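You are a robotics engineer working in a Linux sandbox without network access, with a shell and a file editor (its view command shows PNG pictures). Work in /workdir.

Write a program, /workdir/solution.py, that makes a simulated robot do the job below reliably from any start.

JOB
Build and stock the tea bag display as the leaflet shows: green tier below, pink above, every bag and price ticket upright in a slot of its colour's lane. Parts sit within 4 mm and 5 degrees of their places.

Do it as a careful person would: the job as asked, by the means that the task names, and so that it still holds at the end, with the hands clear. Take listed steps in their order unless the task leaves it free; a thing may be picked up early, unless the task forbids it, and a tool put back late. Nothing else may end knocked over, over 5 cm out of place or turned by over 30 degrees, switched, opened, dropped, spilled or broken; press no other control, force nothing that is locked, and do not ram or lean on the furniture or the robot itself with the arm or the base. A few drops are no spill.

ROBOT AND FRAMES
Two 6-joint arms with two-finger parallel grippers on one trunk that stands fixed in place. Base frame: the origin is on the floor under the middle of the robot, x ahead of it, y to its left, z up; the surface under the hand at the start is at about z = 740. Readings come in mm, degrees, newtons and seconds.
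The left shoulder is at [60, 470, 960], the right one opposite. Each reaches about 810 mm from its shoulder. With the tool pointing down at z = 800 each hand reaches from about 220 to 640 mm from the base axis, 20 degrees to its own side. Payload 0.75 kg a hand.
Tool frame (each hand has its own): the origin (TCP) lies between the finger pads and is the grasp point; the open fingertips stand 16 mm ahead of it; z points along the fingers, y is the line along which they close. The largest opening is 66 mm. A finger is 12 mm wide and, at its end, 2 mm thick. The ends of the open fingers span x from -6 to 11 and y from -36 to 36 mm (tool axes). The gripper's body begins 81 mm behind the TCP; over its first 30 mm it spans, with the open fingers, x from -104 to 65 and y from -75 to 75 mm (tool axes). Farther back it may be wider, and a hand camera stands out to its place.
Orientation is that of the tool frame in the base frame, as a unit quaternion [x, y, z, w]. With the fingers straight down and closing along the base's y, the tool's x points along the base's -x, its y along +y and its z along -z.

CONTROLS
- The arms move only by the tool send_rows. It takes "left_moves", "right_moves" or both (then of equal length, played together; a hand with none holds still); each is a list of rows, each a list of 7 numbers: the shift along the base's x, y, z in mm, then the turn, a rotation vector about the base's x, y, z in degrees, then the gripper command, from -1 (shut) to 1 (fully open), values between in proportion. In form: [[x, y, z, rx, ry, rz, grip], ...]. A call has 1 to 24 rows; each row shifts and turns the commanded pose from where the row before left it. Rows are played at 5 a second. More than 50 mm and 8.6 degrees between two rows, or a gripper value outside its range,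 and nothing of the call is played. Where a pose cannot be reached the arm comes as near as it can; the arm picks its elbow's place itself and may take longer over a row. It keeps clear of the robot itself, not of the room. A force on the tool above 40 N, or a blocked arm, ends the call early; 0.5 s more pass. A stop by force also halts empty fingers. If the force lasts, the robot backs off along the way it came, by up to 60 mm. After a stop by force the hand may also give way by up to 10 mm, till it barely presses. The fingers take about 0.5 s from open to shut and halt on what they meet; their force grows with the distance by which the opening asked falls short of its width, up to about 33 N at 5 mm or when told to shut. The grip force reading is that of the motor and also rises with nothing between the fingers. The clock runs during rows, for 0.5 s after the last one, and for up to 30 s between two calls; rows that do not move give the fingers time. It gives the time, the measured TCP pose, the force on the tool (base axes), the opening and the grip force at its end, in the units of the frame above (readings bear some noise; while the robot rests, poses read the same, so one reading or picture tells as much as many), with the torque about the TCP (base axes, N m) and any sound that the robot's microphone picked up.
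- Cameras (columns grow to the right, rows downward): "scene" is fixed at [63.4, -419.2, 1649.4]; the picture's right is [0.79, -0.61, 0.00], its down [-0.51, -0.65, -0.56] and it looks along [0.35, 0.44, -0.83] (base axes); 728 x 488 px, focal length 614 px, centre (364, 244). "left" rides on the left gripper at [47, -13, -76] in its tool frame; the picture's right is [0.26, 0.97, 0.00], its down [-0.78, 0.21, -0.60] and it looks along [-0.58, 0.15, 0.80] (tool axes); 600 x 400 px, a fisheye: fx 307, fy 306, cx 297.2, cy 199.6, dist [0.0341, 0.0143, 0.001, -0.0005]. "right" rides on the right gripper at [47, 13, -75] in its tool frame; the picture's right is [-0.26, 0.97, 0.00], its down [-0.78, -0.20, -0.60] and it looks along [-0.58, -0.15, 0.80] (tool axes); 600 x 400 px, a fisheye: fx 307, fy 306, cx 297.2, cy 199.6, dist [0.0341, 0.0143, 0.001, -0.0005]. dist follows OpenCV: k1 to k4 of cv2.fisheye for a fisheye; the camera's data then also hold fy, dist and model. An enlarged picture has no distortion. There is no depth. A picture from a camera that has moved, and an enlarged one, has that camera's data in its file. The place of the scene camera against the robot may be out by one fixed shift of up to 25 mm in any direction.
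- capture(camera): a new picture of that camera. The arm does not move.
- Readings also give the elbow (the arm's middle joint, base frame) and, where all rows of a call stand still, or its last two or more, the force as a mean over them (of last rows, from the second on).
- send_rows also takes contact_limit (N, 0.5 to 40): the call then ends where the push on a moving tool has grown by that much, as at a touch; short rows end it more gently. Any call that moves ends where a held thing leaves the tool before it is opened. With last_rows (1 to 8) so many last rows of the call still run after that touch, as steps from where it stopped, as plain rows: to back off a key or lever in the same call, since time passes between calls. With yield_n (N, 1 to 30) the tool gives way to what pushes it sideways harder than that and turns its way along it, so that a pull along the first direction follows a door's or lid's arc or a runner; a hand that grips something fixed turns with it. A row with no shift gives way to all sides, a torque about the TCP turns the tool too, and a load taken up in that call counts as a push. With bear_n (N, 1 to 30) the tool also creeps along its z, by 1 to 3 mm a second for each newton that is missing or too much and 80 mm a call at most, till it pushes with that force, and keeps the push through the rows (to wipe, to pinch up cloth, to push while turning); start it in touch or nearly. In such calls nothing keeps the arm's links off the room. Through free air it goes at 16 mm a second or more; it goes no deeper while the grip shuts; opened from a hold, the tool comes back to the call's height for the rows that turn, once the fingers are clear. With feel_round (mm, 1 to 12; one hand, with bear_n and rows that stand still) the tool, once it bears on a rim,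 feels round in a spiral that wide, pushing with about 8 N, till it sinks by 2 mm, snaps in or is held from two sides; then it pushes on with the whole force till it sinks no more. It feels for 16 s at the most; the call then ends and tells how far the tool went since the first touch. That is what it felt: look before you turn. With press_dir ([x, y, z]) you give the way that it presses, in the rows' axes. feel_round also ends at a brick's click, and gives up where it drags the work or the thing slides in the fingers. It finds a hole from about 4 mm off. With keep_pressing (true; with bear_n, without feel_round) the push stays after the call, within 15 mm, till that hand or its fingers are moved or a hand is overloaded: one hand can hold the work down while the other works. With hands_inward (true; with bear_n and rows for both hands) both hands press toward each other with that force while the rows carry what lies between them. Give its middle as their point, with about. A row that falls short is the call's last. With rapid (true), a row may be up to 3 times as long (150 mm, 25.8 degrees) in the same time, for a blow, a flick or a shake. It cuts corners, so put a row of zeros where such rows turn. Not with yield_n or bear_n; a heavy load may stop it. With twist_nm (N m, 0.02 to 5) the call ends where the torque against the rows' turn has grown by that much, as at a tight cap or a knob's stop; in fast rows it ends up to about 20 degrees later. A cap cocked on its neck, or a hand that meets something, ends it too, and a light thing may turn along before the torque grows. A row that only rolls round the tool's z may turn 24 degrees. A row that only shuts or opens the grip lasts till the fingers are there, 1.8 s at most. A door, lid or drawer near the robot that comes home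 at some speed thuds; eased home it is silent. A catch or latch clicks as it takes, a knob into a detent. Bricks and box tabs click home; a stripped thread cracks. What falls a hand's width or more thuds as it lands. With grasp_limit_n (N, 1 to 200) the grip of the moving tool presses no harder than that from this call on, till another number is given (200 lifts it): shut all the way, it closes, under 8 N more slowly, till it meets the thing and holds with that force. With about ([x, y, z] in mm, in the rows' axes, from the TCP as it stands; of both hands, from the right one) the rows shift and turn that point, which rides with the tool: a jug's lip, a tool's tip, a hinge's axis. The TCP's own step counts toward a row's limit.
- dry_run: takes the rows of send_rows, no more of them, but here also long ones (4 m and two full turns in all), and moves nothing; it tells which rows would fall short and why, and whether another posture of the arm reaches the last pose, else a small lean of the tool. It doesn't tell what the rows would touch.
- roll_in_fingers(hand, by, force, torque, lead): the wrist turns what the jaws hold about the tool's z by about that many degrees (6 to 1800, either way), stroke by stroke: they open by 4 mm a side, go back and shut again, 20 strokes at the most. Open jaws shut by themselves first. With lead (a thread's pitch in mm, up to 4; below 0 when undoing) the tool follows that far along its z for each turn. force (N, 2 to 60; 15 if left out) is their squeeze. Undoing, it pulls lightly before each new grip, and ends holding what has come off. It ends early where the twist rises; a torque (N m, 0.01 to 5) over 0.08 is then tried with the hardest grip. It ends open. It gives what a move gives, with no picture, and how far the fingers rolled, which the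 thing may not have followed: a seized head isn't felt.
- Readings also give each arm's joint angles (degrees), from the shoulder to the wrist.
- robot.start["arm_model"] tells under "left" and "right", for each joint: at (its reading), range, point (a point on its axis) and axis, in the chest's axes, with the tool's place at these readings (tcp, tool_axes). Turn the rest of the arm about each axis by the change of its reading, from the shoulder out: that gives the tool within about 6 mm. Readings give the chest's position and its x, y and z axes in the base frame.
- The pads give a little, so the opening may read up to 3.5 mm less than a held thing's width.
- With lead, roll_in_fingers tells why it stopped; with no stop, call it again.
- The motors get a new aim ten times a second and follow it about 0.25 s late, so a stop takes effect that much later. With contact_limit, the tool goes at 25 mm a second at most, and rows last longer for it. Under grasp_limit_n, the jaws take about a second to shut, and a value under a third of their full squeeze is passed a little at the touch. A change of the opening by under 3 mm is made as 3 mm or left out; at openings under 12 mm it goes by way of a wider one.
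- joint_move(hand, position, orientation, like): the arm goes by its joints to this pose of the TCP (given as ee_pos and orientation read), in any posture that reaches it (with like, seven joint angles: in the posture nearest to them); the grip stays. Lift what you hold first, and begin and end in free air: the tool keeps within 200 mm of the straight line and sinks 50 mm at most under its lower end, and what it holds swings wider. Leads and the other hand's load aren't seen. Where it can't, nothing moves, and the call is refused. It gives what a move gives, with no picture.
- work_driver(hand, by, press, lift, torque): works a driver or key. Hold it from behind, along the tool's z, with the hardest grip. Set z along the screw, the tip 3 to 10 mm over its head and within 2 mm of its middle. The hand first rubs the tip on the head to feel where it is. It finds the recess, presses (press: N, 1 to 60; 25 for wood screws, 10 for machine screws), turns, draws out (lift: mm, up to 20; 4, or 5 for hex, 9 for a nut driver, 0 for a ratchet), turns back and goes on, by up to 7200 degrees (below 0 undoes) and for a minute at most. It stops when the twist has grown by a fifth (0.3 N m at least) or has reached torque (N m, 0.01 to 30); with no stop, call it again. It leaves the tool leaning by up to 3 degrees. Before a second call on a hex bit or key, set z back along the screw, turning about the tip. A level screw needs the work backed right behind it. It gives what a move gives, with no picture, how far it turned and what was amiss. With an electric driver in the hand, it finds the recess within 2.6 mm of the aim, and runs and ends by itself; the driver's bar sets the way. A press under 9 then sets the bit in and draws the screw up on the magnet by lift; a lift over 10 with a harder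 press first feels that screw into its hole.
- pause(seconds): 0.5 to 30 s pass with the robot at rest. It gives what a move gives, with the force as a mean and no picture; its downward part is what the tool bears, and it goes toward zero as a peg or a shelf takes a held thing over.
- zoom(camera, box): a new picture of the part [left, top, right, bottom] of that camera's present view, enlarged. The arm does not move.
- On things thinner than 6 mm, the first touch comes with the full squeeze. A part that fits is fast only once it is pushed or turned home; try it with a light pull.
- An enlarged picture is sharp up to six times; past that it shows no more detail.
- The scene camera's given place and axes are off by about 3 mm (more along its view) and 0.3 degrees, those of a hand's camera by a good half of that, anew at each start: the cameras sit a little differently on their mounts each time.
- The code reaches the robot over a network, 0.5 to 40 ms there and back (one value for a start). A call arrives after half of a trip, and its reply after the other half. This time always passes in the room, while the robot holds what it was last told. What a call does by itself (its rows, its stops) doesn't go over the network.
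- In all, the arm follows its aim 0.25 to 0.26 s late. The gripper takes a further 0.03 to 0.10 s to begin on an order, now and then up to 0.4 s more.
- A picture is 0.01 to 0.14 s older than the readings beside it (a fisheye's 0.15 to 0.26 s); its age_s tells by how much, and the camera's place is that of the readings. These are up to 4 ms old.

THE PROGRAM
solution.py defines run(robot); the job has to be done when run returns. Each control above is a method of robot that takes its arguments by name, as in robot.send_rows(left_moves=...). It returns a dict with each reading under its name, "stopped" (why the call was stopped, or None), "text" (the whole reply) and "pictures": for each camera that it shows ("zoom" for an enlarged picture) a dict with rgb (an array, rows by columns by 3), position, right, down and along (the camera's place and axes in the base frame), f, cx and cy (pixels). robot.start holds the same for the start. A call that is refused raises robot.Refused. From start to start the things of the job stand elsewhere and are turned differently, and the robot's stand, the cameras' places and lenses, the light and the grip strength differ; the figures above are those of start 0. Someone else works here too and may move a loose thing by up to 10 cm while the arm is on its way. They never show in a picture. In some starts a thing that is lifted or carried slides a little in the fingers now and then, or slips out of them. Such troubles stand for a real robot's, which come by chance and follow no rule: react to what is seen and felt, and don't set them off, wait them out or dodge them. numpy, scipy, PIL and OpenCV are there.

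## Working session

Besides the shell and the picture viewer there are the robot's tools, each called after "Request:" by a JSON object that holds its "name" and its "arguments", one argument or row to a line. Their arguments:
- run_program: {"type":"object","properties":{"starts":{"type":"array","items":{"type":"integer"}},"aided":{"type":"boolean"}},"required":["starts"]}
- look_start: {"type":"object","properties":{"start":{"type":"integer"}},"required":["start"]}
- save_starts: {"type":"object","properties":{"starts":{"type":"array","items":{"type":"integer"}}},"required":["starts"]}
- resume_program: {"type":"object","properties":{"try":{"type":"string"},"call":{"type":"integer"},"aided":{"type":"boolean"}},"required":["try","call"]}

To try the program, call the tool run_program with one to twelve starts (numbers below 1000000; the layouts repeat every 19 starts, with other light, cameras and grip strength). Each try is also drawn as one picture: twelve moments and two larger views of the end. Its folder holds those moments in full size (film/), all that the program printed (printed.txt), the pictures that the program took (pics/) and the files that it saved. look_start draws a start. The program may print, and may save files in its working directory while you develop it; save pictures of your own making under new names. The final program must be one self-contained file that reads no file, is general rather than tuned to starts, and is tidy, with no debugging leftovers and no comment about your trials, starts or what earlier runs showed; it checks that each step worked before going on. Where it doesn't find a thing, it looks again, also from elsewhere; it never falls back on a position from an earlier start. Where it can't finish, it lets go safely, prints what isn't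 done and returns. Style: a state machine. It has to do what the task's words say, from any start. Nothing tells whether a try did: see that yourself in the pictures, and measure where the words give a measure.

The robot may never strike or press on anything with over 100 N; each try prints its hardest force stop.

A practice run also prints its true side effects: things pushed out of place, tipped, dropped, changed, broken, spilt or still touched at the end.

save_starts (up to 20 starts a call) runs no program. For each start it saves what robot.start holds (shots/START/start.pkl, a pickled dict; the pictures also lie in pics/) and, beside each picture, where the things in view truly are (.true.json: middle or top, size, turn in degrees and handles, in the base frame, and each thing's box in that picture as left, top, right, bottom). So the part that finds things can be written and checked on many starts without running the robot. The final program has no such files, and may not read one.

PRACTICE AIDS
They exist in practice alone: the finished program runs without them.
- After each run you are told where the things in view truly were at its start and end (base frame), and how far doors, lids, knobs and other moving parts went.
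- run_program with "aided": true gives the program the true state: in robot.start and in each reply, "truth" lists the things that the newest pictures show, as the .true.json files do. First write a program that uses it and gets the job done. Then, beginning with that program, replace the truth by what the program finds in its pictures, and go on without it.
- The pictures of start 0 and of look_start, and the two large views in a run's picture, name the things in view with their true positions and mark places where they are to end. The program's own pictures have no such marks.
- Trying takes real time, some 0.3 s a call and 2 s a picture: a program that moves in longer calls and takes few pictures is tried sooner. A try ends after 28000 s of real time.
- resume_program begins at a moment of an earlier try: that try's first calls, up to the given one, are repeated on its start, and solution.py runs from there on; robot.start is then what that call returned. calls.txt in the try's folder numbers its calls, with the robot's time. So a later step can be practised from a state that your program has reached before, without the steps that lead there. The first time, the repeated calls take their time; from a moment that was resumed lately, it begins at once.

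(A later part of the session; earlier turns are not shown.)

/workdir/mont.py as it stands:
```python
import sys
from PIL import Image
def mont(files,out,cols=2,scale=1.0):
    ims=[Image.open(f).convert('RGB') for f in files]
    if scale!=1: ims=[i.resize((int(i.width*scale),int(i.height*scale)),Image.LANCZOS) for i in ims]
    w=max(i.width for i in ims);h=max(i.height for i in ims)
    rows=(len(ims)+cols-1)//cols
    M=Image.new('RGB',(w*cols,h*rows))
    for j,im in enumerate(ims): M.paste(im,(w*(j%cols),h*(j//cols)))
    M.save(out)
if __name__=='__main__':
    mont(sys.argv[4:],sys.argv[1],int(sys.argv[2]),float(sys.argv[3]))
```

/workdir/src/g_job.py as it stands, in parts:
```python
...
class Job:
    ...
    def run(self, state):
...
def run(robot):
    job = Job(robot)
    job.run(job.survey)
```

Request:
{"name": "run_program", "arguments": {
  "starts": [1,4,5,7,174,9],
  "aided": true
}}

```text
start 1: the program ran to its end; ended at 848 s after 411 calls; force stops 0; side effects: none; picture: runs/038_start1/film.png
truly, at the start (base frame, mm): green rack tier middle [531.0, -35.0, 761.0], turned -85.0 degrees; pink rack tier middle [352.0, -31.0, 761.0], turned -90.0 degrees; yellow-tagged tea bag middle [325.0, 200.0, 799.0], turned -86.0 degrees; red-tagged tea bag middle [371.0, 204.0, 799.0], turned -86.0 degrees; blue-tagged tea bag middle [417.0, 207.0, 799.0], turned -86.0 degrees; blue-tagged tea bag middle [463.0, 211.0, 799.0], turned -86.0 degrees; yellow-tagged tea bag middle [509.0, 214.0, 799.0], turned -86.0 degrees; red-tagged tea bag middle [555.0, 218.0, 799.0], turned -86.0 degrees; red-tagged tea bag middle [348.0, -289.0, 799.0], turned -89.0 degrees; blue-tagged tea bag middle [394.0, -288.0, 799.0], turned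 -89.0 degrees; yellow-tagged tea bag middle [440.0, -287.0, 799.0], turned -89.0 degrees; red-tagged tea bag middle [486.0, -286.0, 799.0], turned -89.0 degrees; yellow-tagged tea bag middle [532.0, -285.0, 799.0], turned -89.0 degrees; blue-tagged tea bag middle [578.0, -284.0, 799.0], turned -89.0 degrees; rack post middle [564.0, -415.0, 815.0], turned -99.0 degrees; rack post middle [612.0, -422.0, 815.0], turned -99.0 degrees
truly, at the end (base frame, mm): green rack tier middle [350.0, -21.0, 761.0], turned -89.0 degrees; pink rack tier middle [497.0, -15.0, 761.0], turned -90.0 degrees; yellow-tagged tea bag middle [326.0, -22.0, 816.0], turned -89.0 degrees; red-tagged tea bag middle [371.0, 204.0, 799.0], turned -86.0 degrees; blue-tagged tea bag middle [326.0, -105.0, 816.0], turned -89.0 degrees; blue-tagged tea bag middle [377.0, -104.0, 816.0], turned -90.0 degrees; yellow-tagged tea bag middle [375.0, -21.0, 816.0], turned -89.0 degrees; red-tagged tea bag middle [554.0, 218.0, 799.0], turned -86.0 degrees; red-tagged tea bag middle [325.0, 61.0, 816.0], turned -90.0 degrees; blue-tagged tea bag middle [394.0, -288.0, 799.0], turned -89.0 degrees; yellow-tagged tea bag middle [440.0, -287.0, 799.0], turned -89.0 degrees; red-tagged tea bag middle [375.0, 63.0, 816.0], turned -89.0 degrees; yellow-tagged tea bag middle [532.0, -285.0, 799.0], turned -89.0 degrees; blue-tagged tea bag middle [578.0, -284.0, 799.0], turned -89.0 degrees; rack post middle [468.0, -359.0, 750.0], turned -91.0 degrees; rack post middle [303.0, -250.0, 750.0], turned -10.0 degrees
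Setback: the post has left the fingers
Setback: the post has left the fingers
Setback: the post has left the fingers
Setback: the post has left the fingers
Setback: something holds up the right arm
Setback: something holds up the right arm
Setback: something holds up the right arm
Setback: something holds up the right arm
Setback: something holds up the right arm
Setback: something holds up the right arm
Setback: something holds up the right arm
Setback: something holds up the right arm
Setback: something holds up the right arm
Not done: posts (1 of 4 in place); pink tier on the posts (0 of 1 in place); pink tier's bags (0 of 6 in place); price tickets (0 of 3 in place)

start 4: the program ran to its end; ended at 972 s after 468 calls; force stops 0; side effects: none; picture: runs/038_start4/film.png
truly, at the start (base frame, mm): green rack tier middle [535.0, -50.0, 761.0], turned -90.0 degrees; pink rack tier middle [376.0, -46.0, 761.0], turned -90.0 degrees; yellow-tagged tea bag middle [324.0, 211.0, 799.0], turned -97.0 degrees; red-tagged tea bag middle [370.0, 205.0, 799.0], turned -97.0 degrees; blue-tagged tea bag middle [416.0, 200.0, 799.0], turned -97.0 degrees; blue-tagged tea bag middle [461.0, 195.0, 799.0], turned -97.0 degrees; yellow-tagged tea bag middle [507.0, 189.0, 799.0], turned -97.0 degrees; red-tagged tea bag middle [553.0, 184.0, 799.0], turned -97.0 degrees; red-tagged tea bag middle [309.0, -273.0, 799.0], turned -91.0 degrees; blue-tagged tea bag middle [355.0, -273.0, 799.0], turned -91.0 degrees; yellow-tagged tea bag middle [401.0, -274.0, 799.0], turned -91.0 degrees; red-tagged tea bag middle [447.0, -275.0, 799.0], turned -91.0 degrees; yellow-tagged tea bag middle [493.0, -276.0, 799.0], turned -91.0 degrees; blue-tagged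 tea bag middle [539.0, -277.0, 799.0], turned -91.0 degrees; rack post middle [369.0, -384.0, 815.0], turned -112.0 degrees; rack post middle [414.0, -402.0, 815.0], turned -112.0 degrees
truly, at the end (base frame, mm): green rack tier middle [375.0, -22.0, 761.0], turned -90.0 degrees; pink rack tier middle [519.0, -33.0, 761.0], turned -90.0 degrees; yellow-tagged tea bag middle [400.0, -23.0, 816.0], turned -90.0 degrees; red-tagged tea bag middle [370.0, 205.0, 799.0], turned -97.0 degrees; blue-tagged tea bag middle [351.0, -105.0, 816.0], turned -90.0 degrees; blue-tagged tea bag middle [400.0, -105.0, 816.0], turned -90.0 degrees; yellow-tagged tea bag middle [352.0, -22.0, 816.0], turned -90.0 degrees; red-tagged tea bag middle [552.0, 182.0, 799.0], turned -97.0 degrees; red-tagged tea bag middle [351.0, 63.0, 816.0], turned -90.0 degrees; blue-tagged tea bag middle [355.0, -273.0, 799.0], turned -91.0 degrees; yellow-tagged tea bag middle [401.0, -274.0, 799.0], turned -91.0 degrees; red-tagged tea bag middle [401.0, 62.0, 816.0], turned -90.0 degrees; yellow-tagged tea bag middle [493.0, -276.0, 799.0], turned -91.0 degrees; blue-tagged tea bag middle [539.0, -277.0, 799.0], turned -91.0 degrees; rack post middle [326.0, -168.0, 829.0], turned 162.0 degrees; rack post middle [325.0, 123.0, 829.0], turned -55.0 degrees
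Setback: the left arm was stopped: stopped in row 14 (left hand): the held thing left the tool; the commanded pose is now the measured one
Setback: the post has left the fingers
Setback: the post has left the fingers
Setback: the post has left the fingers
Setback: the post has left the fingers
Not done: pink tier on the posts (0 of 1 in place); pink tier's bags (0 of 6 in place); price tickets (0 of 3 in place)

start 5: the program ran to its end; ended at 952 s after 462 calls; force stops 0; side effects: none; picture: runs/038_start5/film.png
truly, at the start (base frame, mm): green rack tier middle [535.0, 50.0, 761.0], turned -90.0 degrees; pink rack tier middle [380.0, 49.0, 761.0], turned -90.0 degrees; yellow-tagged tea bag middle [313.0, 313.0, 799.0], turned -93.0 degrees; red-tagged tea bag middle [359.0, 311.0, 799.0], turned -93.0 degrees; blue-tagged tea bag middle [405.0, 308.0, 799.0], turned -93.0 degrees; blue-tagged tea bag middle [451.0, 306.0, 799.0], turned -93.0 degrees; yellow-tagged tea bag middle [497.0, 303.0, 799.0], turned -93.0 degrees; red-tagged tea bag middle [543.0, 300.0, 799.0], turned -93.0 degrees; red-tagged tea bag middle [309.0, -191.0, 799.0], turned -87.0 degrees; blue-tagged tea bag middle [355.0, -188.0, 799.0], turned -87.0 degrees; yellow-tagged tea bag middle [401.0, -186.0, 799.0], turned -87.0 degrees; red-tagged tea bag middle [447.0, -183.0, 799.0], turned -87.0 degrees; yellow-tagged tea bag middle [493.0, -181.0, 799.0], turned -87.0 degrees; blue-tagged tea bag middle [539.0, -178.0, 799.0], turned -87.0 degrees; rack post middle [486.0, -332.0, 815.0], turned -83.0 degrees; rack post middle [533.0, -327.0, 815.0], turned -83.0 degrees
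truly, at the end (base frame, mm): green rack tier middle [378.0, 34.0, 761.0], turned -90.0 degrees; pink rack tier middle [525.0, 40.0, 761.0], turned -90.0 degrees; yellow-tagged tea bag middle [312.0, 314.0, 799.0], turned -93.0 degrees; red-tagged tea bag middle [358.0, 311.0, 799.0], turned -93.0 degrees; blue-tagged tea bag middle [354.0, -48.0, 816.0], turned -90.0 degrees; blue-tagged tea bag middle [405.0, -49.0, 816.0], turned -90.0 degrees; yellow-tagged tea bag middle [496.0, 303.0, 799.0], turned -93.0 degrees; red-tagged tea bag middle [404.0, 117.0, 816.0], turned -90.0 degrees; red-tagged tea bag middle [308.0, -191.0, 799.0], turned -87.0 degrees; blue-tagged tea bag middle [354.0, -188.0, 799.0], turned -87.0 degrees; yellow-tagged tea bag middle [353.0, 34.0, 816.0], turned -90.0 degrees; red-tagged tea bag middle [354.0, 117.0, 816.0], turned -90.0 degrees; yellow-tagged tea bag middle [404.0, 36.0, 816.0], turned -90.0 degrees; blue-tagged tea bag middle [538.0, -179.0, 799.0], turned -88.0 degrees; rack post middle [329.0, -111.0, 830.0], turned 11.0 degrees; rack post middle [428.0, -110.0, 829.0], turned 30.0 degrees
Setback: the post has left the fingers
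Setback: the post has left the fingers
Setback: the post has left the fingers
Setback: the post has left the fingers
Setback: the post or its place is out of reach
Setback: the post or its place is out of reach
Setback: the post or its place is out of reach
Setback: the post or its place is out of reach
Setback: the post or its place is out of reach
Setback: the post or its place is out of reach
Setback: the post or its place is out of reach
Setback: the post or its place is out of reach
Setback: the post or its place is out of reach
Not done: posts (3 of 4 in place); pink tier on the posts (0 of 1 in place); pink tier's bags (0 of 6 in place); price tickets (0 of 3 in place)

start 7: the program ran to its end; ended at 1264 s after 566 calls; force stops 0; side effects: none; picture: runs/038_start7/film.png
truly, at the start (base frame, mm): green rack tier middle [539.0, 97.0, 761.0], turned -99.0 degrees; pink rack tier middle [353.0, 85.0, 761.0], turned -87.0 degrees; yellow-tagged tea bag middle [310.0, 355.0, 799.0], turned -96.0 degrees; red-tagged tea bag middle [356.0, 351.0, 799.0], turned -96.0 degrees; blue-tagged tea bag middle [402.0, 346.0, 799.0], turned -96.0 degrees; blue-tagged tea bag middle [448.0, 341.0, 799.0], turned -96.0 degrees; yellow-tagged tea bag middle [494.0, 337.0, 799.0], turned -96.0 degrees; red-tagged tea bag middle [539.0, 332.0, 799.0], turned -96.0 degrees; red-tagged tea bag middle [330.0, -145.0, 799.0], turned -90.0 degrees; blue-tagged tea bag middle [376.0, -145.0, 799.0], turned -90.0 degrees; yellow-tagged tea bag middle [422.0, -145.0, 799.0], turned -90.0 degrees; red-tagged tea bag middle [468.0, -145.0, 799.0], turned -90.0 degrees; yellow-tagged tea bag middle [514.0, -145.0, 799.0], turned -90.0 degrees; blue-tagged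 tea bag middle [560.0, -145.0, 799.0], turned -90.0 degrees; rack post middle [467.0, -280.0, 815.0], turned -87.0 degrees; rack post middle [515.0, -278.0, 815.0], turned -87.0 degrees
truly, at the end (base frame, mm): green rack tier middle [351.0, 72.0, 761.0], turned -90.0 degrees; pink rack tier middle [495.0, 73.0, 761.0], turned -90.0 degrees; yellow-tagged tea bag middle [310.0, 355.0, 800.0], turned -96.0 degrees; red-tagged tea bag middle [376.0, 155.0, 816.0], turned -90.0 degrees; blue-tagged tea bag middle [326.0, -11.0, 816.0], turned -90.0 degrees; blue-tagged tea bag middle [376.0, -12.0, 816.0], turned -90.0 degrees; yellow-tagged tea bag middle [493.0, 337.0, 799.0], turned -96.0 degrees; red-tagged tea bag middle [539.0, 332.0, 799.0], turned -96.0 degrees; red-tagged tea bag middle [330.0, -145.0, 799.0], turned -90.0 degrees; blue-tagged tea bag middle [376.0, -145.0, 799.0], turned -90.0 degrees; yellow-tagged tea bag middle [325.0, 70.0, 816.0], turned -90.0 degrees; red-tagged tea bag middle [328.0, 154.0, 816.0], turned -90.0 degrees; yellow-tagged tea bag middle [377.0, 73.0, 816.0], turned -90.0 degrees; blue-tagged tea bag middle [560.0, -145.0, 799.0], turned -90.0 degrees; rack post middle [445.0, -188.0, 756.0], turned -180.0 degrees; rack post middle [401.0, -73.0, 829.0], turned -59.0 degrees
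Setback: the post has left the fingers
Setback: the post has left the fingers
Setback: the post has left the fingers
Setback: the post has left the fingers
Setback: the post is not where it was
Setback: something holds up the left arm
Setback: the post is not where it was
Setback: something holds up the left arm
Setback: the post is not where it was
Setback: something holds up the left arm
Setback: the post is not where it was
Setback: something holds up the right arm
Setback: something holds up the right arm
Not done: posts (2 of 4 in place); pink tier on the posts (0 of 1 in place); pink tier's bags (0 of 6 in place); price tickets (0 of 3 in place)

start 174: the program ran to its end; ended at 1096 s after 504 calls; force stops 0; side effects: none; picture: runs/038_start174/film.png
truly, at the start (base frame, mm): green rack tier middle [570.0, -67.0, 761.0], turned -90.0 degrees; pink rack tier middle [409.0, -41.0, 761.0], turned -93.0 degrees; yellow-tagged tea bag middle [391.0, 195.0, 799.0], turned -87.0 degrees; red-tagged tea bag middle [437.0, 197.0, 799.0], turned -87.0 degrees; blue-tagged tea bag middle [483.0, 200.0, 799.0], turned -87.0 degrees; blue-tagged tea bag middle [529.0, 203.0, 799.0], turned -87.0 degrees; yellow-tagged tea bag middle [575.0, 205.0, 799.0], turned -87.0 degrees; red-tagged tea bag middle [621.0, 208.0, 799.0], turned -87.0 degrees; red-tagged tea bag middle [375.0, -300.0, 799.0], turned -89.0 degrees; blue-tagged tea bag middle [421.0, -299.0, 799.0], turned -89.0 degrees; yellow-tagged tea bag middle [467.0, -298.0, 799.0], turned -89.0 degrees; red-tagged tea bag middle [513.0, -297.0, 799.0], turned -89.0 degrees; yellow-tagged tea bag middle [559.0, -295.0, 799.0], turned -89.0 degrees; blue-tagged tea bag middle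 [605.0, -294.0, 799.0], turned -89.0 degrees; rack post middle [592.0, -436.0, 815.0], turned -98.0 degrees; rack post middle [639.0, -443.0, 815.0], turned -98.0 degrees
truly, at the end (base frame, mm): green rack tier middle [411.0, -26.0, 761.0], turned -90.0 degrees; pink rack tier middle [557.0, -20.0, 761.0], turned -90.0 degrees; yellow-tagged tea bag middle [391.0, 195.0, 799.0], turned -87.0 degrees; red-tagged tea bag middle [437.0, 197.0, 799.0], turned -87.0 degrees; blue-tagged tea bag middle [385.0, -110.0, 816.0], turned -90.0 degrees; blue-tagged tea bag middle [435.0, -109.0, 816.0], turned -90.0 degrees; yellow-tagged tea bag middle [387.0, -29.0, 816.0], turned -90.0 degrees; red-tagged tea bag middle [621.0, 208.0, 799.0], turned -87.0 degrees; red-tagged tea bag middle [385.0, 57.0, 816.0], turned -90.0 degrees; blue-tagged tea bag middle [422.0, -299.0, 799.0], turned -89.0 degrees; yellow-tagged tea bag middle [436.0, -27.0, 816.0], turned -90.0 degrees; red-tagged tea bag middle [435.0, 58.0, 816.0], turned -90.0 degrees; yellow-tagged tea bag middle [560.0, -295.0, 799.0], turned -89.0 degrees; blue-tagged tea bag middle [606.0, -294.0, 799.0], turned -89.0 degrees; rack post middle [680.0, -407.0, 750.0], turned -99.0 degrees; rack post middle [461.0, -171.0, 829.0], turned -93.0 degrees
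Setback: the post has left the fingers
Setback: the post has left the fingers
Setback: the post has left the fingers
Setback: the post has left the fingers
Setback: the post is not where it was
Setback: the post is not where it was
Setback: the right arm cannot reach
Setback: the post or its place is out of reach
Setback: the post or its place is out of reach
Setback: the post or its place is out of reach
Setback: the post or its place is out of reach
Setback: the post or its place is out of reach
Setback: the post or its place is out of reach
Not done: posts (3 of 4 in place); pink tier on the posts (0 of 1 in place); pink tier's bags (0 of 6 in place); price tickets (0 of 3 in place)

start 9: the program ran to its end; ended at 879 s after 428 calls; force stops 0; side effects: none; picture: runs/038_start9/film.png
truly, at the start (base frame, mm): green rack tier middle [529.0, 71.0, 761.0], turned -90.0 degrees; pink rack tier middle [367.0, 70.0, 761.0], turned -85.0 degrees; yellow-tagged tea bag middle [381.0, 312.0, 799.0], turned -93.0 degrees; red-tagged tea bag middle [427.0, 309.0, 799.0], turned -93.0 degrees; blue-tagged tea bag middle [473.0, 307.0, 799.0], turned -93.0 degrees; blue-tagged tea bag middle [519.0, 304.0, 799.0], turned -93.0 degrees; yellow-tagged tea bag middle [565.0, 302.0, 799.0], turned -93.0 degrees; red-tagged tea bag middle [611.0, 299.0, 799.0], turned -93.0 degrees; red-tagged tea bag middle [327.0, -191.0, 799.0], turned -87.0 degrees; blue-tagged tea bag middle [373.0, -188.0, 799.0], turned -87.0 degrees; yellow-tagged tea bag middle [419.0, -186.0, 799.0], turned -87.0 degrees; red-tagged tea bag middle [465.0, -184.0, 799.0], turned -87.0 degrees; yellow-tagged tea bag middle [511.0, -182.0, 799.0], turned -87.0 degrees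; blue-tagged tea bag middle [557.0, -179.0, 799.0], turned -87.0 degrees; rack post middle [431.0, -339.0, 815.0], turned -77.0 degrees; rack post middle [478.0, -329.0, 815.0], turned -77.0 degrees
truly, at the end (base frame, mm): green rack tier middle [367.0, 36.0, 761.0], turned -90.0 degrees; pink rack tier middle [511.0, 43.0, 761.0], turned -90.0 degrees; yellow-tagged tea bag middle [381.0, 312.0, 799.0], turned -93.0 degrees; red-tagged tea bag middle [427.0, 309.0, 799.0], turned -93.0 degrees; blue-tagged tea bag middle [343.0, -46.0, 816.0], turned -90.0 degrees; blue-tagged tea bag middle [391.0, -46.0, 816.0], turned -90.0 degrees; yellow-tagged tea bag middle [565.0, 301.0, 799.0], turned -93.0 degrees; red-tagged tea bag middle [611.0, 299.0, 799.0], turned -93.0 degrees; blue-tagged tea bag middle [373.0, -188.0, 799.0], turned -87.0 degrees; yellow-tagged tea bag middle [343.0, 36.0, 816.0], turned -90.0 degrees; red-tagged tea bag middle [344.0, 120.0, 816.0], turned -90.0 degrees; yellow-tagged tea bag middle [393.0, 37.0, 816.0], turned -90.0 degrees; blue-tagged tea bag middle [557.0, -179.0, 799.0], turned -87.0 degrees; rack post middle [316.0, -108.0, 829.0], turned -69.0 degrees; rack post middle [418.0, 182.0, 829.0], turned -141.0 degrees; rack post middle [319.0, 181.0, 829.0], turned -116.0 degrees
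Setback: the post has left the fingers
Setback: the post has left the fingers
Setback: the post has left the fingers
Setback: the post has left the fingers
Not done: pink tier on the posts (0 of 1 in place); pink tier's bags (0 of 6 in place); price tickets (0 of 3 in place)
```

```bash
cd /workdir && for s in 1 4 5 7 174 9; do echo "== $s"; awk '/^DROP/{f=1} f' runs/038_start$s/log.txt | grep -E '^(DROP|TASK|!)|fallen\? True|measure post|unjam|   opening' | cut -c1-190 | head -28; done
```

```text
== 1
DROP at row 8
!Trouble('the post has left the fingers')
   fallen? True [ 533.6 -363.1  748.2  398.7 -360.8  749. ] 1.2s
TASK right post from [ 552.1 -466.   748. ] to [ 400.3 -168.3  762. ] Grip(tilt=15, camera_above=True, offset=0) cost 2.6 t=459.6
   opening 18.7 17.6
DROP at row 4
!Trouble('the post has left the fingers')
TASK right post from [ 550.9 -465.7  748. ] to [ 399.2 -167.8  762. ] Grip(tilt=15, camera_above=True, offset=0) cost 2.6 t=505.9
   opening 18.7 17.5
TASK right post from [ 598.1 -473.4  747.9] to [297.5 122.4 762. ] Grip(tilt=28, camera_above=True, offset=0) cost 3.3 t=552.8
   opening 18.5 18.2
DROP at row 7
!Trouble('the post has left the fingers')
   fallen? True [ 587.8 -445.4  777.9  714.8 -480.8  748.5] 0.7s
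TASK right post from [ 605.6 -426.1  748. ] to [ 299.  -167.4  762. ] Grip(tilt=22, camera_above=True, offset=0) cost 2.1 t=605.1
   opening 18.5 17.7
DROP at row 7
!Trouble('the post has left the fingers')
   fallen? True [ 447.7 -412.1  749.8  574.  -448.9  780.1] 0.7s
TASK right post from [ 447.7 -412.1  749.8] to [ 299.1 -167.5  762. ] Grip(tilt=90, camera_above=True, offset=-13) cost 79.9 t=660.5
   opening 18.9 18.3
   measure post change [-0.  -0.4  0.3 -0.2  0.  -0. ] [20 21] sd [0.6 3.6 3.4]
!Trouble('something holds up the right arm')
!Trouble('something holds up the right arm')
!Trouble('something holds up the right arm')
!Trouble('something holds up the right arm')
!Trouble('something holds up the right arm')
!Trouble('something holds up the right arm')
== 4
DROP at row 7
!Trouble('the post has left the fingers')
   fallen? True [ 566.3 -437.9  748.4  436.3 -474.3  747.6] 1.1s
TASK right post from [ 348.1 -426.7  748. ] to [ 422.3 -161.8  762. ] Grip(tilt=15, camera_above=True, offset=0) cost 2.5 t=507.1
   opening 18.2 18.8
DROP at row 7
!Trouble('the post has left the fingers')
TASK right post from [ 347.6 -427.   747.9] to [ 422.  -162.1  762. ] Grip(tilt=15, camera_above=True, offset=0) cost 2.5 t=554.1
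   opening 18.6 18.2
TASK right post from [ 566.4 -437.5  748.6] to [419.6 126.9 762. ] Grip(tilt=70, camera_above=True, offset=-13) cost 51.0 t=604.3
   opening 19.0 17.4
   measure post change [0. 0. 0. 0. 0. 0.] [58 71] sd [0.3 0.6 0.7]
  unjam c327
TASK right post from [ 409.6 -400.1  747.9] to [318.5 126.2 762. ] Grip(tilt=28, camera_above=True, offset=0) cost 3.2 t=687.5
   opening 18.6 18.4
DROP at row 4
!Trouble('the post has left the fingers')
   fallen? True [ 406.8 -384.   785.2  456.9 -503.6  747.8] 1.6s
TASK right post from [ 406.8 -384.   785.2] to [318.5 125.6 762. ] Grip(tilt=50, camera_above=True, offset=-13) cost 14.8 t=754.9
   opening 18.6 18.2
   measure post change [ 0. -0.  0.  0.  0.  0.] [23 36] sd [0.6 2.  1.3]
TASK right post from [ 365.1 -382.   747.9] to [ 321.5 -164.1  762. ] Grip(tilt=22, camera_above=True, offset=0) cost 1.7 t=825.3
   opening 18.6 18.1
DROP at row 7
!Trouble('the post has left the fingers')
   fallen? True [ 523.2 -408.3  746.6  397.7 -358.6  746.4] 1.2s
TASK right post from [ 523.2 -408.3  746.6] to [ 321.5 -164.3  762. ] Grip(tilt=90, camera_above=True, offset=-13) cost 83.5 t=877.9
   opening 18.6 18.3
== 5
DROP at row 4
!Trouble('the post has left the fingers')
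TASK right post from [ 489.  -378.8  748. ] to [ 325.4 -109.1  762. ] Grip(tilt=22, camera_above=True, offset=0) cost 3.3 t=544.4
   opening 18.8 19.5
DROP at row 8
!Trouble('the post has left the fingers')
TASK right post from [ 488.7 -379.2  748. ] to [ 325.3 -109.1  762. ] Grip(tilt=22, camera_above=True, offset=0) cost 3.2 t=581.1
   opening 18.1 20.0
TASK left post from [ 325.4 -108.8  761.8] to [423.8 181.7 762. ] Grip(tilt=28, camera_above=True, offset=0) cost 3.0 t=623.7
   opening 18.6 19.5
TASK right post from [ 530.5 -326.1  747.7] to [ 425.3 -108.4  762. ] Grip(tilt=15, camera_above=True, offset=0) cost 3.8 t=679.5
   opening 18.8 19.3
TASK right post from [ 483.1 -331.7  747.9] to [323.6 181.  762. ] Grip(tilt=40, camera_above=True, offset=0) cost 5.6 t=728.3
   opening 18.1 19.7
DROP at row 7
!Trouble('the post has left the fingers')
   fallen? True [ 519.2 -286.3  750.3  511.1 -152.3  764.4] 1.4s
TASK right post from [ 536.  -374.1  747.9] to [323.6 180.7 762. ] Grip(tilt=40, camera_above=True, offset=0) cost 5.6 t=783.0
   opening 18.1 19.5
DROP at row 6
!Trouble('the post has left the fingers')
   fallen? True [ 699.4 -370.3  748.2  709.8 -235.7  748.5] 0.9s
TASK right post from [ 518.6 -285.7  751.8] to [ 325.6 -109.8  762. ] Grip(tilt=70, camera_above=True, offset=-13) cost 42.8 t=830.0
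   opening 18.8 19.3
   measure post change [-0.  -0.   0.4  0.2  0.1 -0. ] [12 13] sd [0.6 2.5 4.2]
TASK left post from [ 698.9 -370.7  748.3] to [323.4 181.1 762. ] Grip(tilt=30, camera_above=True, offset=0) cost inf t=898.2
!Trouble('the post or its place is out of reach')
TASK left post from [ 698.9 -370.7  748.3] to [323.4 181.1 762. ] Grip(tilt=30, camera_above=True, offset=0) cost inf t=905.3
== 7
DROP at row 6
!Trouble('the post has left the fingers')
   fallen? True [ 450.3 -260.1  753.7  449.6 -125.1  752.3] 1.5s
TASK right post from [ 519.9 -279.8  748. ] to [405. -74. 762.] Grip(tilt=15, camera_above=True, offset=0) cost 2.3 t=515.6
   opening 18.7 18.4
DROP at row 5
!Trouble('the post has left the fingers')
TASK right post from [ 473.9 -330.6  747.9] to [405.  -74.3 762. ] Grip(tilt=15, camera_above=True, offset=0) cost 2.5 t=570.6
   opening 18.7 18.3
DROP at row 4
!Trouble('the post has left the fingers')
TASK right post from [ 519.2 -280.5  747.7] to [404.8 -74.3 762. ] Grip(tilt=15, camera_above=True, offset=0) cost 2.3 t=615.0
   opening 18.7 18.6
TASK right post from [ 521.7 -328.3  747.9] to [304.9 215.6 762. ] Grip(tilt=50, camera_above=True, offset=0) cost 12.6 t=662.4
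   opening 17.8 18.8
DROP at row 6
!Trouble('the post has left the fingers')
   fallen? True [ 355.  -312.8  749.8  474.1 -250.5  762.2] 1.2s
TASK right post from [ 473.4 -331.2  747.6] to [305.  215.6 762. ] Grip(tilt=50, camera_above=True, offset=0) cost 10.9 t=722.9
!Trouble('the post is not where it was')
TASK right post from [ 457.4 -334.4  747.6] to [305.  215.3 762. ] Grip(tilt=50, camera_above=True, offset=0) cost 10.9 t=749.9
   opening 17.0 20.1
  unjam c389
  unjam c394
  unjam c402
  unjam c407
   fallen? True [348.8 300.5 739.  226.2 246.3 755.8] 0.7s
TASK left post from [348.8 300.5 739. ] to [305.4 215.8 762. ] Grip(tilt=30, camera_above=True, offset=13) cost 6.5 t=882.3
== 174
DROP at row 8
!Trouble('the post has left the fingers')
   fallen? True [ 743.  -417.4  748.6  609.4 -398.2  747.2] 0.9s
TASK right post from [ 583.2 -484.5  748. ] to [ 458.5 -171.   762. ] Grip(tilt=8, camera_above=True, offset=0) cost 2.8 t=516.4
   opening 18.8 18.0
DROP at row 6
!Trouble('the post has left the fingers')
   fallen? True [ 582.3 -473.6  768.8  582.7 -477.4  903.8] 0.8s
TASK right post from [ 630.6 -491.1  747.9] to [ 458.5 -171.2  762. ] Grip(tilt=15, camera_above=True, offset=0) cost 5.0 t=567.6
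   opening 18.8 17.9
DROP at row 7
!Trouble('the post has left the fingers')
   fallen? True [ 380.5 -609.8  767.2  463.1 -711.9  736. ] 0.7s
TASK right post from [ 636.9 -443.7  747.9] to [ 458.1 -171.1  762. ] Grip(tilt=15, camera_above=True, offset=0) cost 3.0 t=626.1
   opening 18.6 18.1
DROP at row 8
!Trouble('the post has left the fingers')
   fallen? True [ 457.6 -529.8  745.8  592.1 -519.5  750.5] 1.0s
TASK right post from [ 380.4 -610.3  764.8] to [ 458.1 -171.2  762. ] Grip(tilt=40, camera_above=True, offset=-13) cost 8.8 t=674.8
!Trouble('the post is not where it was')
   fallen? True [ 379.1 -617.4  745.3  471.8 -714.7  757.9] 0.7s
TASK right post from [ 582.8 -473.8  769. ] to [ 458.2 -171.2  762. ] Grip(tilt=30, camera_above=True, offset=0) cost 2.6 t=709.7
!Trouble('the post is not where it was')
   fallen? True [ 541.1 -348.   746.4  465.9 -460.2  746.6] 1.7s
TASK right post from [ 541.1 -348.   746.4] to [ 358.3 -171.3  762. ] Grip(tilt=90, camera_above=True, offset=-13) cost 83.6 t=778.9
   opening 18.6 18.1
   measure post change [-0.  0.  0.  0.  0.  0.] [61 64] sd [0.4 0.8 2. ]
TASK right post from [ 358.1 -171.   761.9] to [ 458.1 -171.2  762. ] Grip(tilt=22, camera_above=True, offset=0) cost 1.9 t=851.3
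== 9
DROP at row 7
!Trouble('the post has left the fingers')
   fallen? True [ 458.4 -282.4  771.9  472.7 -148.4  779.4] 0.9s
TASK right post from [ 458.4 -282.4  771.9] to [416.5 179.5 762. ] Grip(tilt=60, camera_above=True, offset=-13) cost 24.6 t=490.1
   opening 18.7 17.3
   measure post change [-0.  0.  0.  0.  0.  0.] [23 28] sd [0.4 1.5 1.4]
TASK right post from [ 487.1 -377.4  748. ] to [ 415.  -110.4  762. ] Grip(tilt=15, camera_above=True, offset=0) cost 2.1 t=554.9
   opening 18.4 17.2
DROP at row 8
!Trouble('the post has left the fingers')
   fallen? True [ 477.3 -329.1  782.4  377.3 -245.   748.8] 0.7s
TASK right post from [ 440.1 -388.1  747.9] to [ 415.1 -110.5  762. ] Grip(tilt=15, camera_above=True, offset=0) cost 2.4 t=605.2
   opening 18.4 17.6
DROP at row 8
!Trouble('the post has left the fingers')
   fallen? True [ 439.2 -389.3  748.5  423.3 -376.8  881.9] 0.8s
TASK right post from [ 478.5 -328.4  784. ] to [ 414.9 -110.7  762. ] Grip(tilt=30, camera_above=True, offset=-13) cost 15.9 t=650.1
   opening 18.7 17.7
   measure post change [-0. -0.  0.  0.  0.  0.] [5 5] sd [0.7 1.1 1.1]
TASK right post from [ 438.8 -390.   748.5] to [316.  180.4 762. ] Grip(tilt=40, camera_above=True, offset=-10) cost 5.9 t=715.1
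   opening 19.0 17.2
   measure post change [0. 0. 0. 0. 0. 0.] [29 30] sd [0.5 0.5 0.7]
TASK right post from [ 428.3 -342.   747.9] to [ 315.4 -109.5  762. ] Grip(tilt=22, camera_above=True, offset=0) cost 1.7 t=771.8
   opening 18.7 16.3
DROP at row 8
!Trouble('the post has left the fingers')
   fallen? True [ 412.2 -281.6  737.1  412.6 -282.1  872.1] 0.7s
TASK right post from [ 412.2 -281.6  737.1] to [ 315.3 -109.7  762. ] Grip(tilt=30, camera_above=True, offset=0) cost 1.9 t=817.5
```

```bash
cd /workdir && python3 - <<'E'
import glob,re,subprocess
fs=[]
for s in (1,4,5,174,9):
    last=0
    for l in open(f'runs/038_start{s}/log.txt'):
        m=re.match(r'   look (\d+)',l)
        if m: last=int(m.group(1))
        if 'measure post' in l: fs+= [f'runs/038_start{s}/L{last:03d}.jpg',f'runs/038_start{s}/L{last+1:03d}.jpg']
print(fs)
subprocess.run(['python3','mont.py','m.png','4','0.66']+fs[:16])
E
```

```text
['runs/038_start1/L066.jpg', 'runs/038_start1/L067.jpg', 'runs/038_start4/L063.jpg', 'runs/038_start4/L064.jpg', 'runs/038_start4/L077.jpg', 'runs/038_start4/L078.jpg', 'runs/038_start4/L088.jpg', 'runs/038_start4/L089.jpg', 'runs/038_start5/L092.jpg', 'runs/038_start5/L093.jpg', 'runs/038_start174/L080.jpg', 'runs/038_start174/L081.jpg', 'runs/038_start174/L090.jpg', 'runs/038_start174/L091.jpg', 'runs/038_start174/L096.jpg', 'runs/038_start174/L097.jpg', 'runs/038_start9/L056.jpg', 'runs/038_start9/L057.jpg', 'runs/038_start9/L070.jpg', 'runs/038_start9/L071.jpg', 'runs/038_start9/L075.jpg', 'runs/038_start9/L076.jpg', 'runs/038_start9/L084.jpg', 'runs/038_start9/L085.jpg']
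```

View /workdir/m.png

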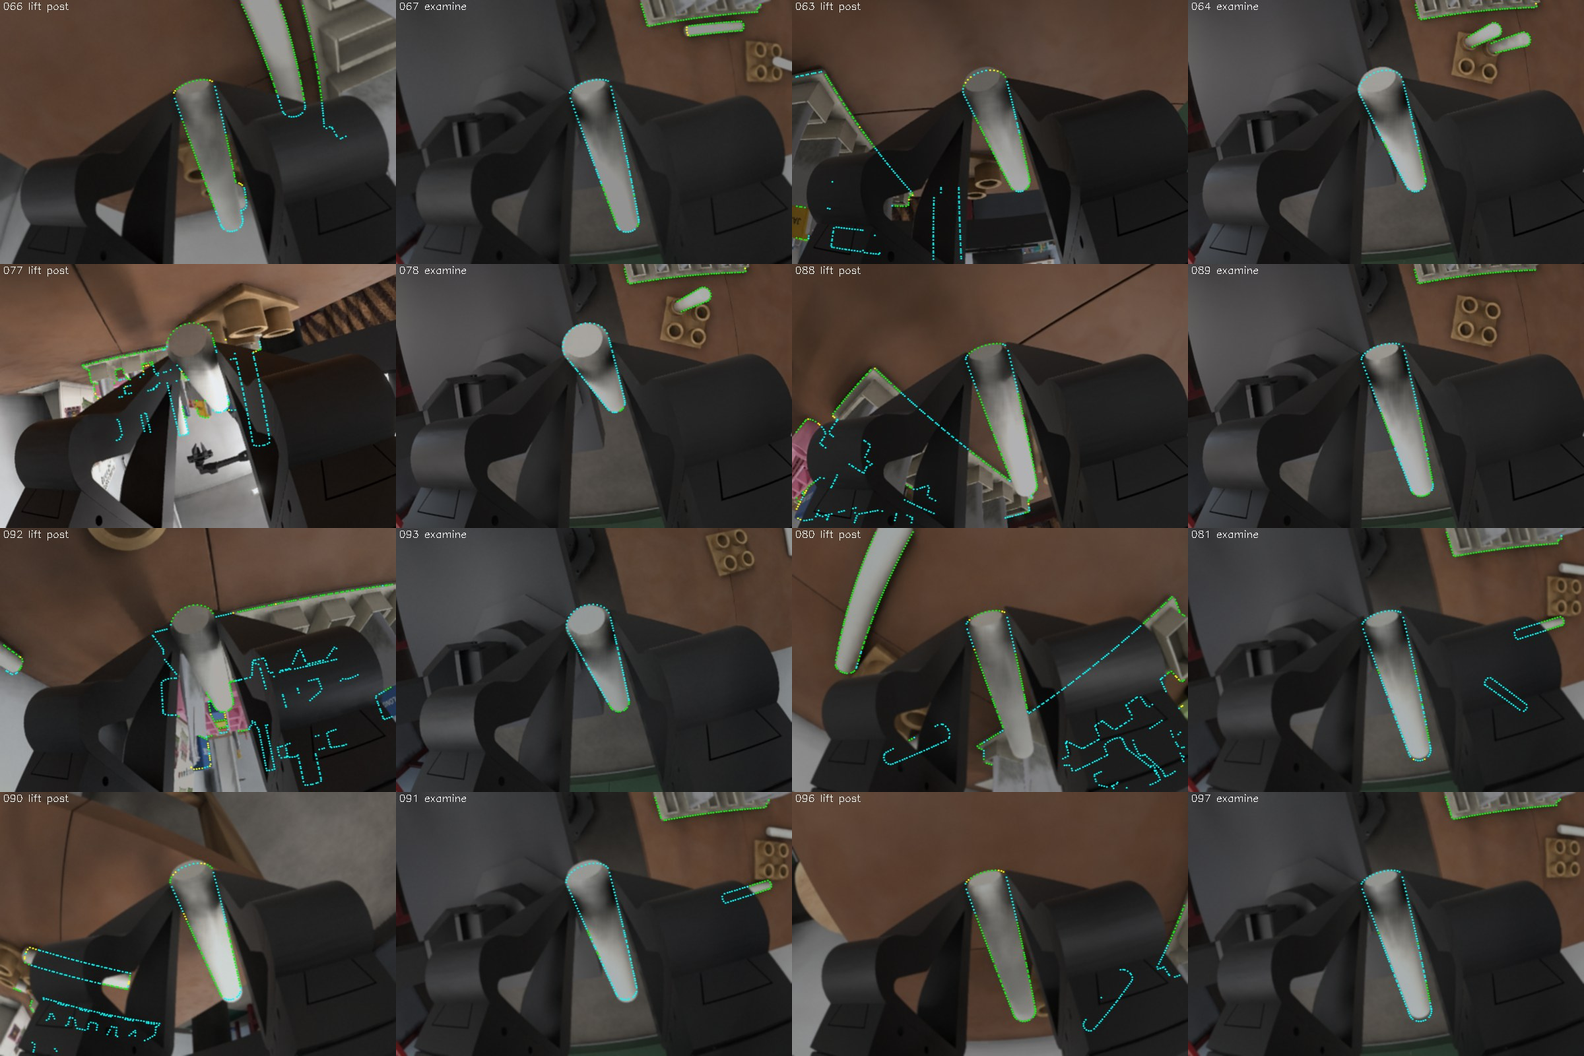

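```bash
cd /workdir && grep -n -A26 'measure post' runs/038_start1/log.txt | cut -c1-200; echo ======; awk '/t=722.9/{f=1} f' runs/038_start7/log.txt | grep -vE '^   move' | cut -c1-220 | head -60
```

```text
339:   measure post change [-0.  -0.4  0.3 -0.2  0.  -0. ] [20 21] sd [0.6 3.6 3.4]
340-  carry c334
341-   move c338 r by [  70.3  278.5 -143.6] off [-0.4 -0.2 32.   0.3  0.   0. ] f [ 0.3 -3.1  2.2] o 18.9 
342-  align c338
343-   look 68 c339 0.3s hand [ 0.   0.3  0.1  0.  -0.1 -0.1] all [143 172] part [60 76] inhand [ 0.1  1.1  0.9 -0.7 -0.  -0. ] sd [0.5 0.4 0.7] 
344-   move c340 r by [ -0.1   0.2 -42.2] off [ 0.2  0.3 40.3  0.5  0.2  0.2] f [ 0.5 -3.3  1.6] o 18.9 
345-   move c341 r by [ -0.2  -0.2 -40.3] off [ 0.2  1.1 41.1  1.   0.1  0.1] f [-0.3 -0.8  2.2] o 18.9 
346-   move c342 r by [ -0.2  -1.1 -41.1] off [-0.2  1.3 40.5  0.7  0.2 -0.2] f [ 1.1 -1.7  2.1] o 18.9 
347-!Trouble('something holds up the right arm')
348-  recover c342
349-   move c344 r by [ 0. -0. 35.] off [ 0.6  3.1 45.9 -0.2 -0.   0.1] f [ 0.3  1.4 -3.8] o 18.9 
350-  carry c344
351-   move c346 r by [ -0.7  -6.5 -76. ] off [-0.   2.8 29.6  1.1  0.6 -0.1] f [-1.1  1.5  1.7] o 18.9 
352-  align c346
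353-   look 69 c347 0.2s hand [-0.2  0.3 -0.3  0.   0.   0.1] all [125 148] part [55 62] inhand [ 0.   1.3  0.9 -0.8 -0.1 -0. ] sd [0.4 0.3 0.5] 
354-   move c348 r by [  0.   -3.1 -39.3] off [-0.4 -0.4 36.6  0.4  0.9 -0.1] f [-1.5 -5.2  2.3] o 18.9 
355-   move c349 r by [  0.4   0.4 -36.7] off [-0.3  0.8 37.9  0.8  1.2 -0.3] f [-0.5 -3.1  2.9] o 18.9 
356-   move c350 r by [  0.3  -0.8 -37.9] off [ 0.  -0.2 37.2  1.   1.3  0. ] f [-0.3 -4.2  2.3] o 18.9 
357-!Trouble('something holds up the right arm')
358-  recover c350
359-   move c352 r by [-0.  0. 35.] off [ 1.2  4.  44.5  0.3  0.7  0.2] f [ 0.3  0.7 -4.5] o 18.9 
360-  carry c352
361-   move c354 r by [ -1.8  -4.8 -71.5] off [ 1.2  3.1 29.5  1.7  1.5 -0. ] f [0.3 1.1 2.1] o 18.9 
362-  align c354
363-   look 70 c355 0.4s hand [-0.1 -0.1 -0.1 -0.1  0.  -0.1] all [131 162] part [56 66] inhand [-0.   1.3  0.9 -0.8 -0.1 -0. ] sd [0.4 0.3 0.4] 
364-   move c356 r by [ -1.2  -2.9 -39.5] off [-0.8 -0.1 36.6  1.3  1.7  0.1] f [-0.4 -4.6  2.7] o 18.9 
365-   move c357 r by [  0.8   0.1 -36.6] off [-0.2  1.5 40.2  2.1  1.4 -0.5] f [-0.8  0.7  2.4] o 18.9 
======
TASK right post from [ 473.4 -331.2  747.6] to [305.  215.6 762. ] Grip(tilt=50, camera_above=True, offset=0) cost 10.9 t=722.9
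   look 72 c362 0.2s hand [ 0.2  0.2 -0.4  0.  -0.1  0.1] all [267 308] part [ 4 39] seat [-0.2 -0.9 -0.4  0.2  0.   0. ] BAD post[ 4 39]
!Trouble('the post is not where it was')
  recover c362
  search c364
   look 73 c368 0.1s hand [-0.2  0.   0.2  0.2 -0.1  0.1] all [172 178] 
   located post stand [ 480.8 -309.2    1.9] ['None [0 0]', 'None [27 34]']
TASK right post from [ 457.4 -334.4  747.6] to [305.  215.3 762. ] Grip(tilt=50, camera_above=True, offset=0) cost 10.9 t=749.9
   look 74 c373 0.1s hand [0.4 0.3 0.2 0.  0.1 0. ] all [56 82] part [18 36] seat [-0.3 -0.9 -0.6  0.2 -0.   0. ] BAD post[18 36]
  grasp c373
   opening 17.0 20.1
  lift c375
   look 75 c377 0.4s hand [-0.  -0.  -0.  -0.   0.1  0.1] all [10 36] part [ 6 24] inhand [-0.  -0.3  3.4 -0.3 -0.  -0. ] sd [0.7 1.2 0.5] BAD post[ 6 24] post[ 4 12]
  carry c377
  align c381
   look 76 c382 0.4s hand [ 0.3 -0.  -0.7 -0.2 -0.1 -0.1] all [302 342] part [ 8 25] inhand [-0.  -0.3  3.4 -0.3 -0.  -0. ] sd [0.9 1.  0.5] BAD post[ 8 25]
  insert c388
  unjam c389
  align c390
   look 77 c391 0.2s hand [-0.   0.1 -1.  -0.2  0.1  0. ] all [294 338] part [ 5 23] inhand [ 0.  -0.2  3.5 -0.6  0.  -0. ] sd [2.2 2.6 0.9] BAD post[ 5 23]
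  insert c392
  unjam c394
  align c395
   look 78 c396 0.2s hand [ 0.2  0.   0.1 -0.2 -0.1 -0. ] all [295 335] part [ 4 20] inhand [-0.  -0.   3.5 -0.2  0.1 -0. ] sd [1.8 1.8 1.3] BAD post[ 4 20]
  insert c400
  unjam c402
  align c403
   look 79 c404 0.2s hand [ 0.2 -0.  -0.4 -0.3 -0.  -0.1] all [293 340] part [ 5 21] inhand [-0.   0.2  3.6 -0.2  0.2 -0. ] sd [1.5 1.5 1.6] BAD post[ 5 21]
  insert c405
  unjam c407
  align c408
   look 80 c409 0.2s hand [ 0.1  0.  -0.2 -0.  -0.1  0. ] all [304 348] part [ 5 22] inhand [-0.   0.6  3.6 -0.2  0.2 -0. ] sd [2.1 2.2 1.8] BAD green tier[23 39] post[ 5 22]
  insert c413
  release c415
   REPLY send_rows ['heard: thud'] None
  verify c417
   look 81 c418 0.4s hand [ 0.2  0.  -0.2 -0.1 -0.1 -0.1] all [306 360] part [ 0 37] seat [ 0.  0. -0.  0.  0.  0.] BAD post[ 0 37]
  search c418
   look 82 c425 0.1s hand [-0.1 -0.1  1.2 -0.1 -0.1 -0.1] all [397 441] part [0 0] seat [305.1 215.4 762.    0.    0.   -0.1] 
   fallen? False  0.0s
   look 83 c428 0.1s hand [-0.4 -0.1  0.6 -0.2  0.  -0. ] all [165 169] part [0 0] seat [305.1 215.4 762.    0.    0.   -0.1] 
   fallen? True [348.8 300.5 739.  226.2 246.3 755.8] 0.7s
TASK left post from [348.8 300.5 739. ] to [305.4 215.8 762. ] Grip(tilt=30, camera_above=True, offset=13) cost 6.5 t=882.3
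   look 84 c433 0.2s hand [ 0.1  1.5 -0.5 -0.1  0.   0.3] all [143 210] part [29 35] seat [349.5 299.2 740.   71.6 -49.5 -52.3] BAD green tier[15 28] pink tier[ 9 18]
  grasp c433
!Trouble('something holds up the left arm')
  recover c436
TASK left post from [349.8 299.  741.6] to [304.6 215.8 762. ] Grip(tilt=30, camera_above=True, offset=13) cost 6.2 t=918.3
   look 85 c441 0.7s hand [ 0.5  0.4  1.2 -0.3 -0.5  0.2] all [103 251] part [ 1 35] seat [349.8 299.  741.6  71.8 -49.7 -52.3] BAD caddy[31 89] yellow tea bag[ 6 21] post[ 1 35]
!Trouble('the post is not where it was')
  recover c441
  search c443
   look 86 c448 0.1s hand [ 0.1 -0.   0.1 -0.1  0.  -0. ] all [342 367] 
   fallen? False  0.0s
   look 87 c451 0.1s hand [-0.   0.1  0.1 -0.1  0.1  0. ] all [225 231] 
   fallen? True [348.1 299.2 744.7 223.6 247.3 748.3] 0.7s
TASK left post from [348.1 299.2 744.7] to [304.9 216.9 762. ] Grip(tilt=30, camera_above=True, offset=13) cost 14.1 t=948.7
   look 88 c456 0.2s hand [ 0.   1.7  0.2 -0.1 -0.1  0.5] all [113 170] part [24 24] seat [348.8 298.  746.   77.5 -52.  -53.5] 
  grasp c456
!Trouble('something holds up the left arm')
```

```bash
cd /workdir && R=runs/038_start7; python3 mont.py m.png 3 0.8 $R/L072.jpg $R/L074.jpg $R/L075.jpg $R/L076.jpg $R/L083.jpg $R/L084.jpg; awk '/t=882.3/{f=1} f' $R/log.txt | head -14 | cut -c1-200
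```

```text
TASK left post from [348.8 300.5 739. ] to [305.4 215.8 762. ] Grip(tilt=30, camera_above=True, offset=13) cost 6.5 t=882.3
   move c432 l by [   3.5  -46.  -145.6] off [ 1.5 46.  13.5 -1.5  9.4 16.8] f [-0.1  4.6  2.2] o 37.9 
   look 84 c433 0.2s hand [ 0.1  1.5 -0.5 -0.1  0.   0.3] all [143 210] part [29 35] seat [349.5 299.2 740.   71.6 -49.5 -52.3] BAD green tier[15 28] pink tier[ 9 18]
  grasp c433
   move c434 l by [ -2.5 -47.1 -11.8] off [ 2.3 43.7 13.2 -1.9  9.5 16.9] f [-0.4  1.7  2. ] o 37.9 
   move c435 l by [ -2.2 -43.7 -13.2] off [ 1.3 45.2 12.2 -1.4  9.7 17.4] f [0.3 1.4 1.4] o 37.9 
   move c436 l by [ -1.3 -45.2 -12.2] off [ 0.9 43.2 12.8 -1.7  9.6 17.3] f [0.1 2.9 2.6] o 37.9 
!Trouble('something holds up the left arm')
  recover c436
   move c438 l by [ 0.  0. 35.] off [-34.2  13.8  16.4  -1.1   9.9   6.5] f [-0.8 -0.3 -4.6] o 37.9 
TASK left post from [349.8 299.  741.6] to [304.6 215.8 762. ] Grip(tilt=30, camera_above=True, offset=13) cost 6.2 t=918.3
   move c440 l by [ 34.9 -10.3 -53.1] off [-14.3   7.7  21.4  -0.4   4.7   3.6] f [-1.8 -2.2  2.2] o 37.9 
   look 85 c441 0.7s hand [ 0.5  0.4  1.2 -0.3 -0.5  0.2] all [103 251] part [ 1 35] seat [349.8 299.  741.6  71.8 -49.7 -52.3] BAD caddy[31 89] yellow tea bag[ 6 21] post[ 1 35]
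!Trouble('the post is not where it was')
```

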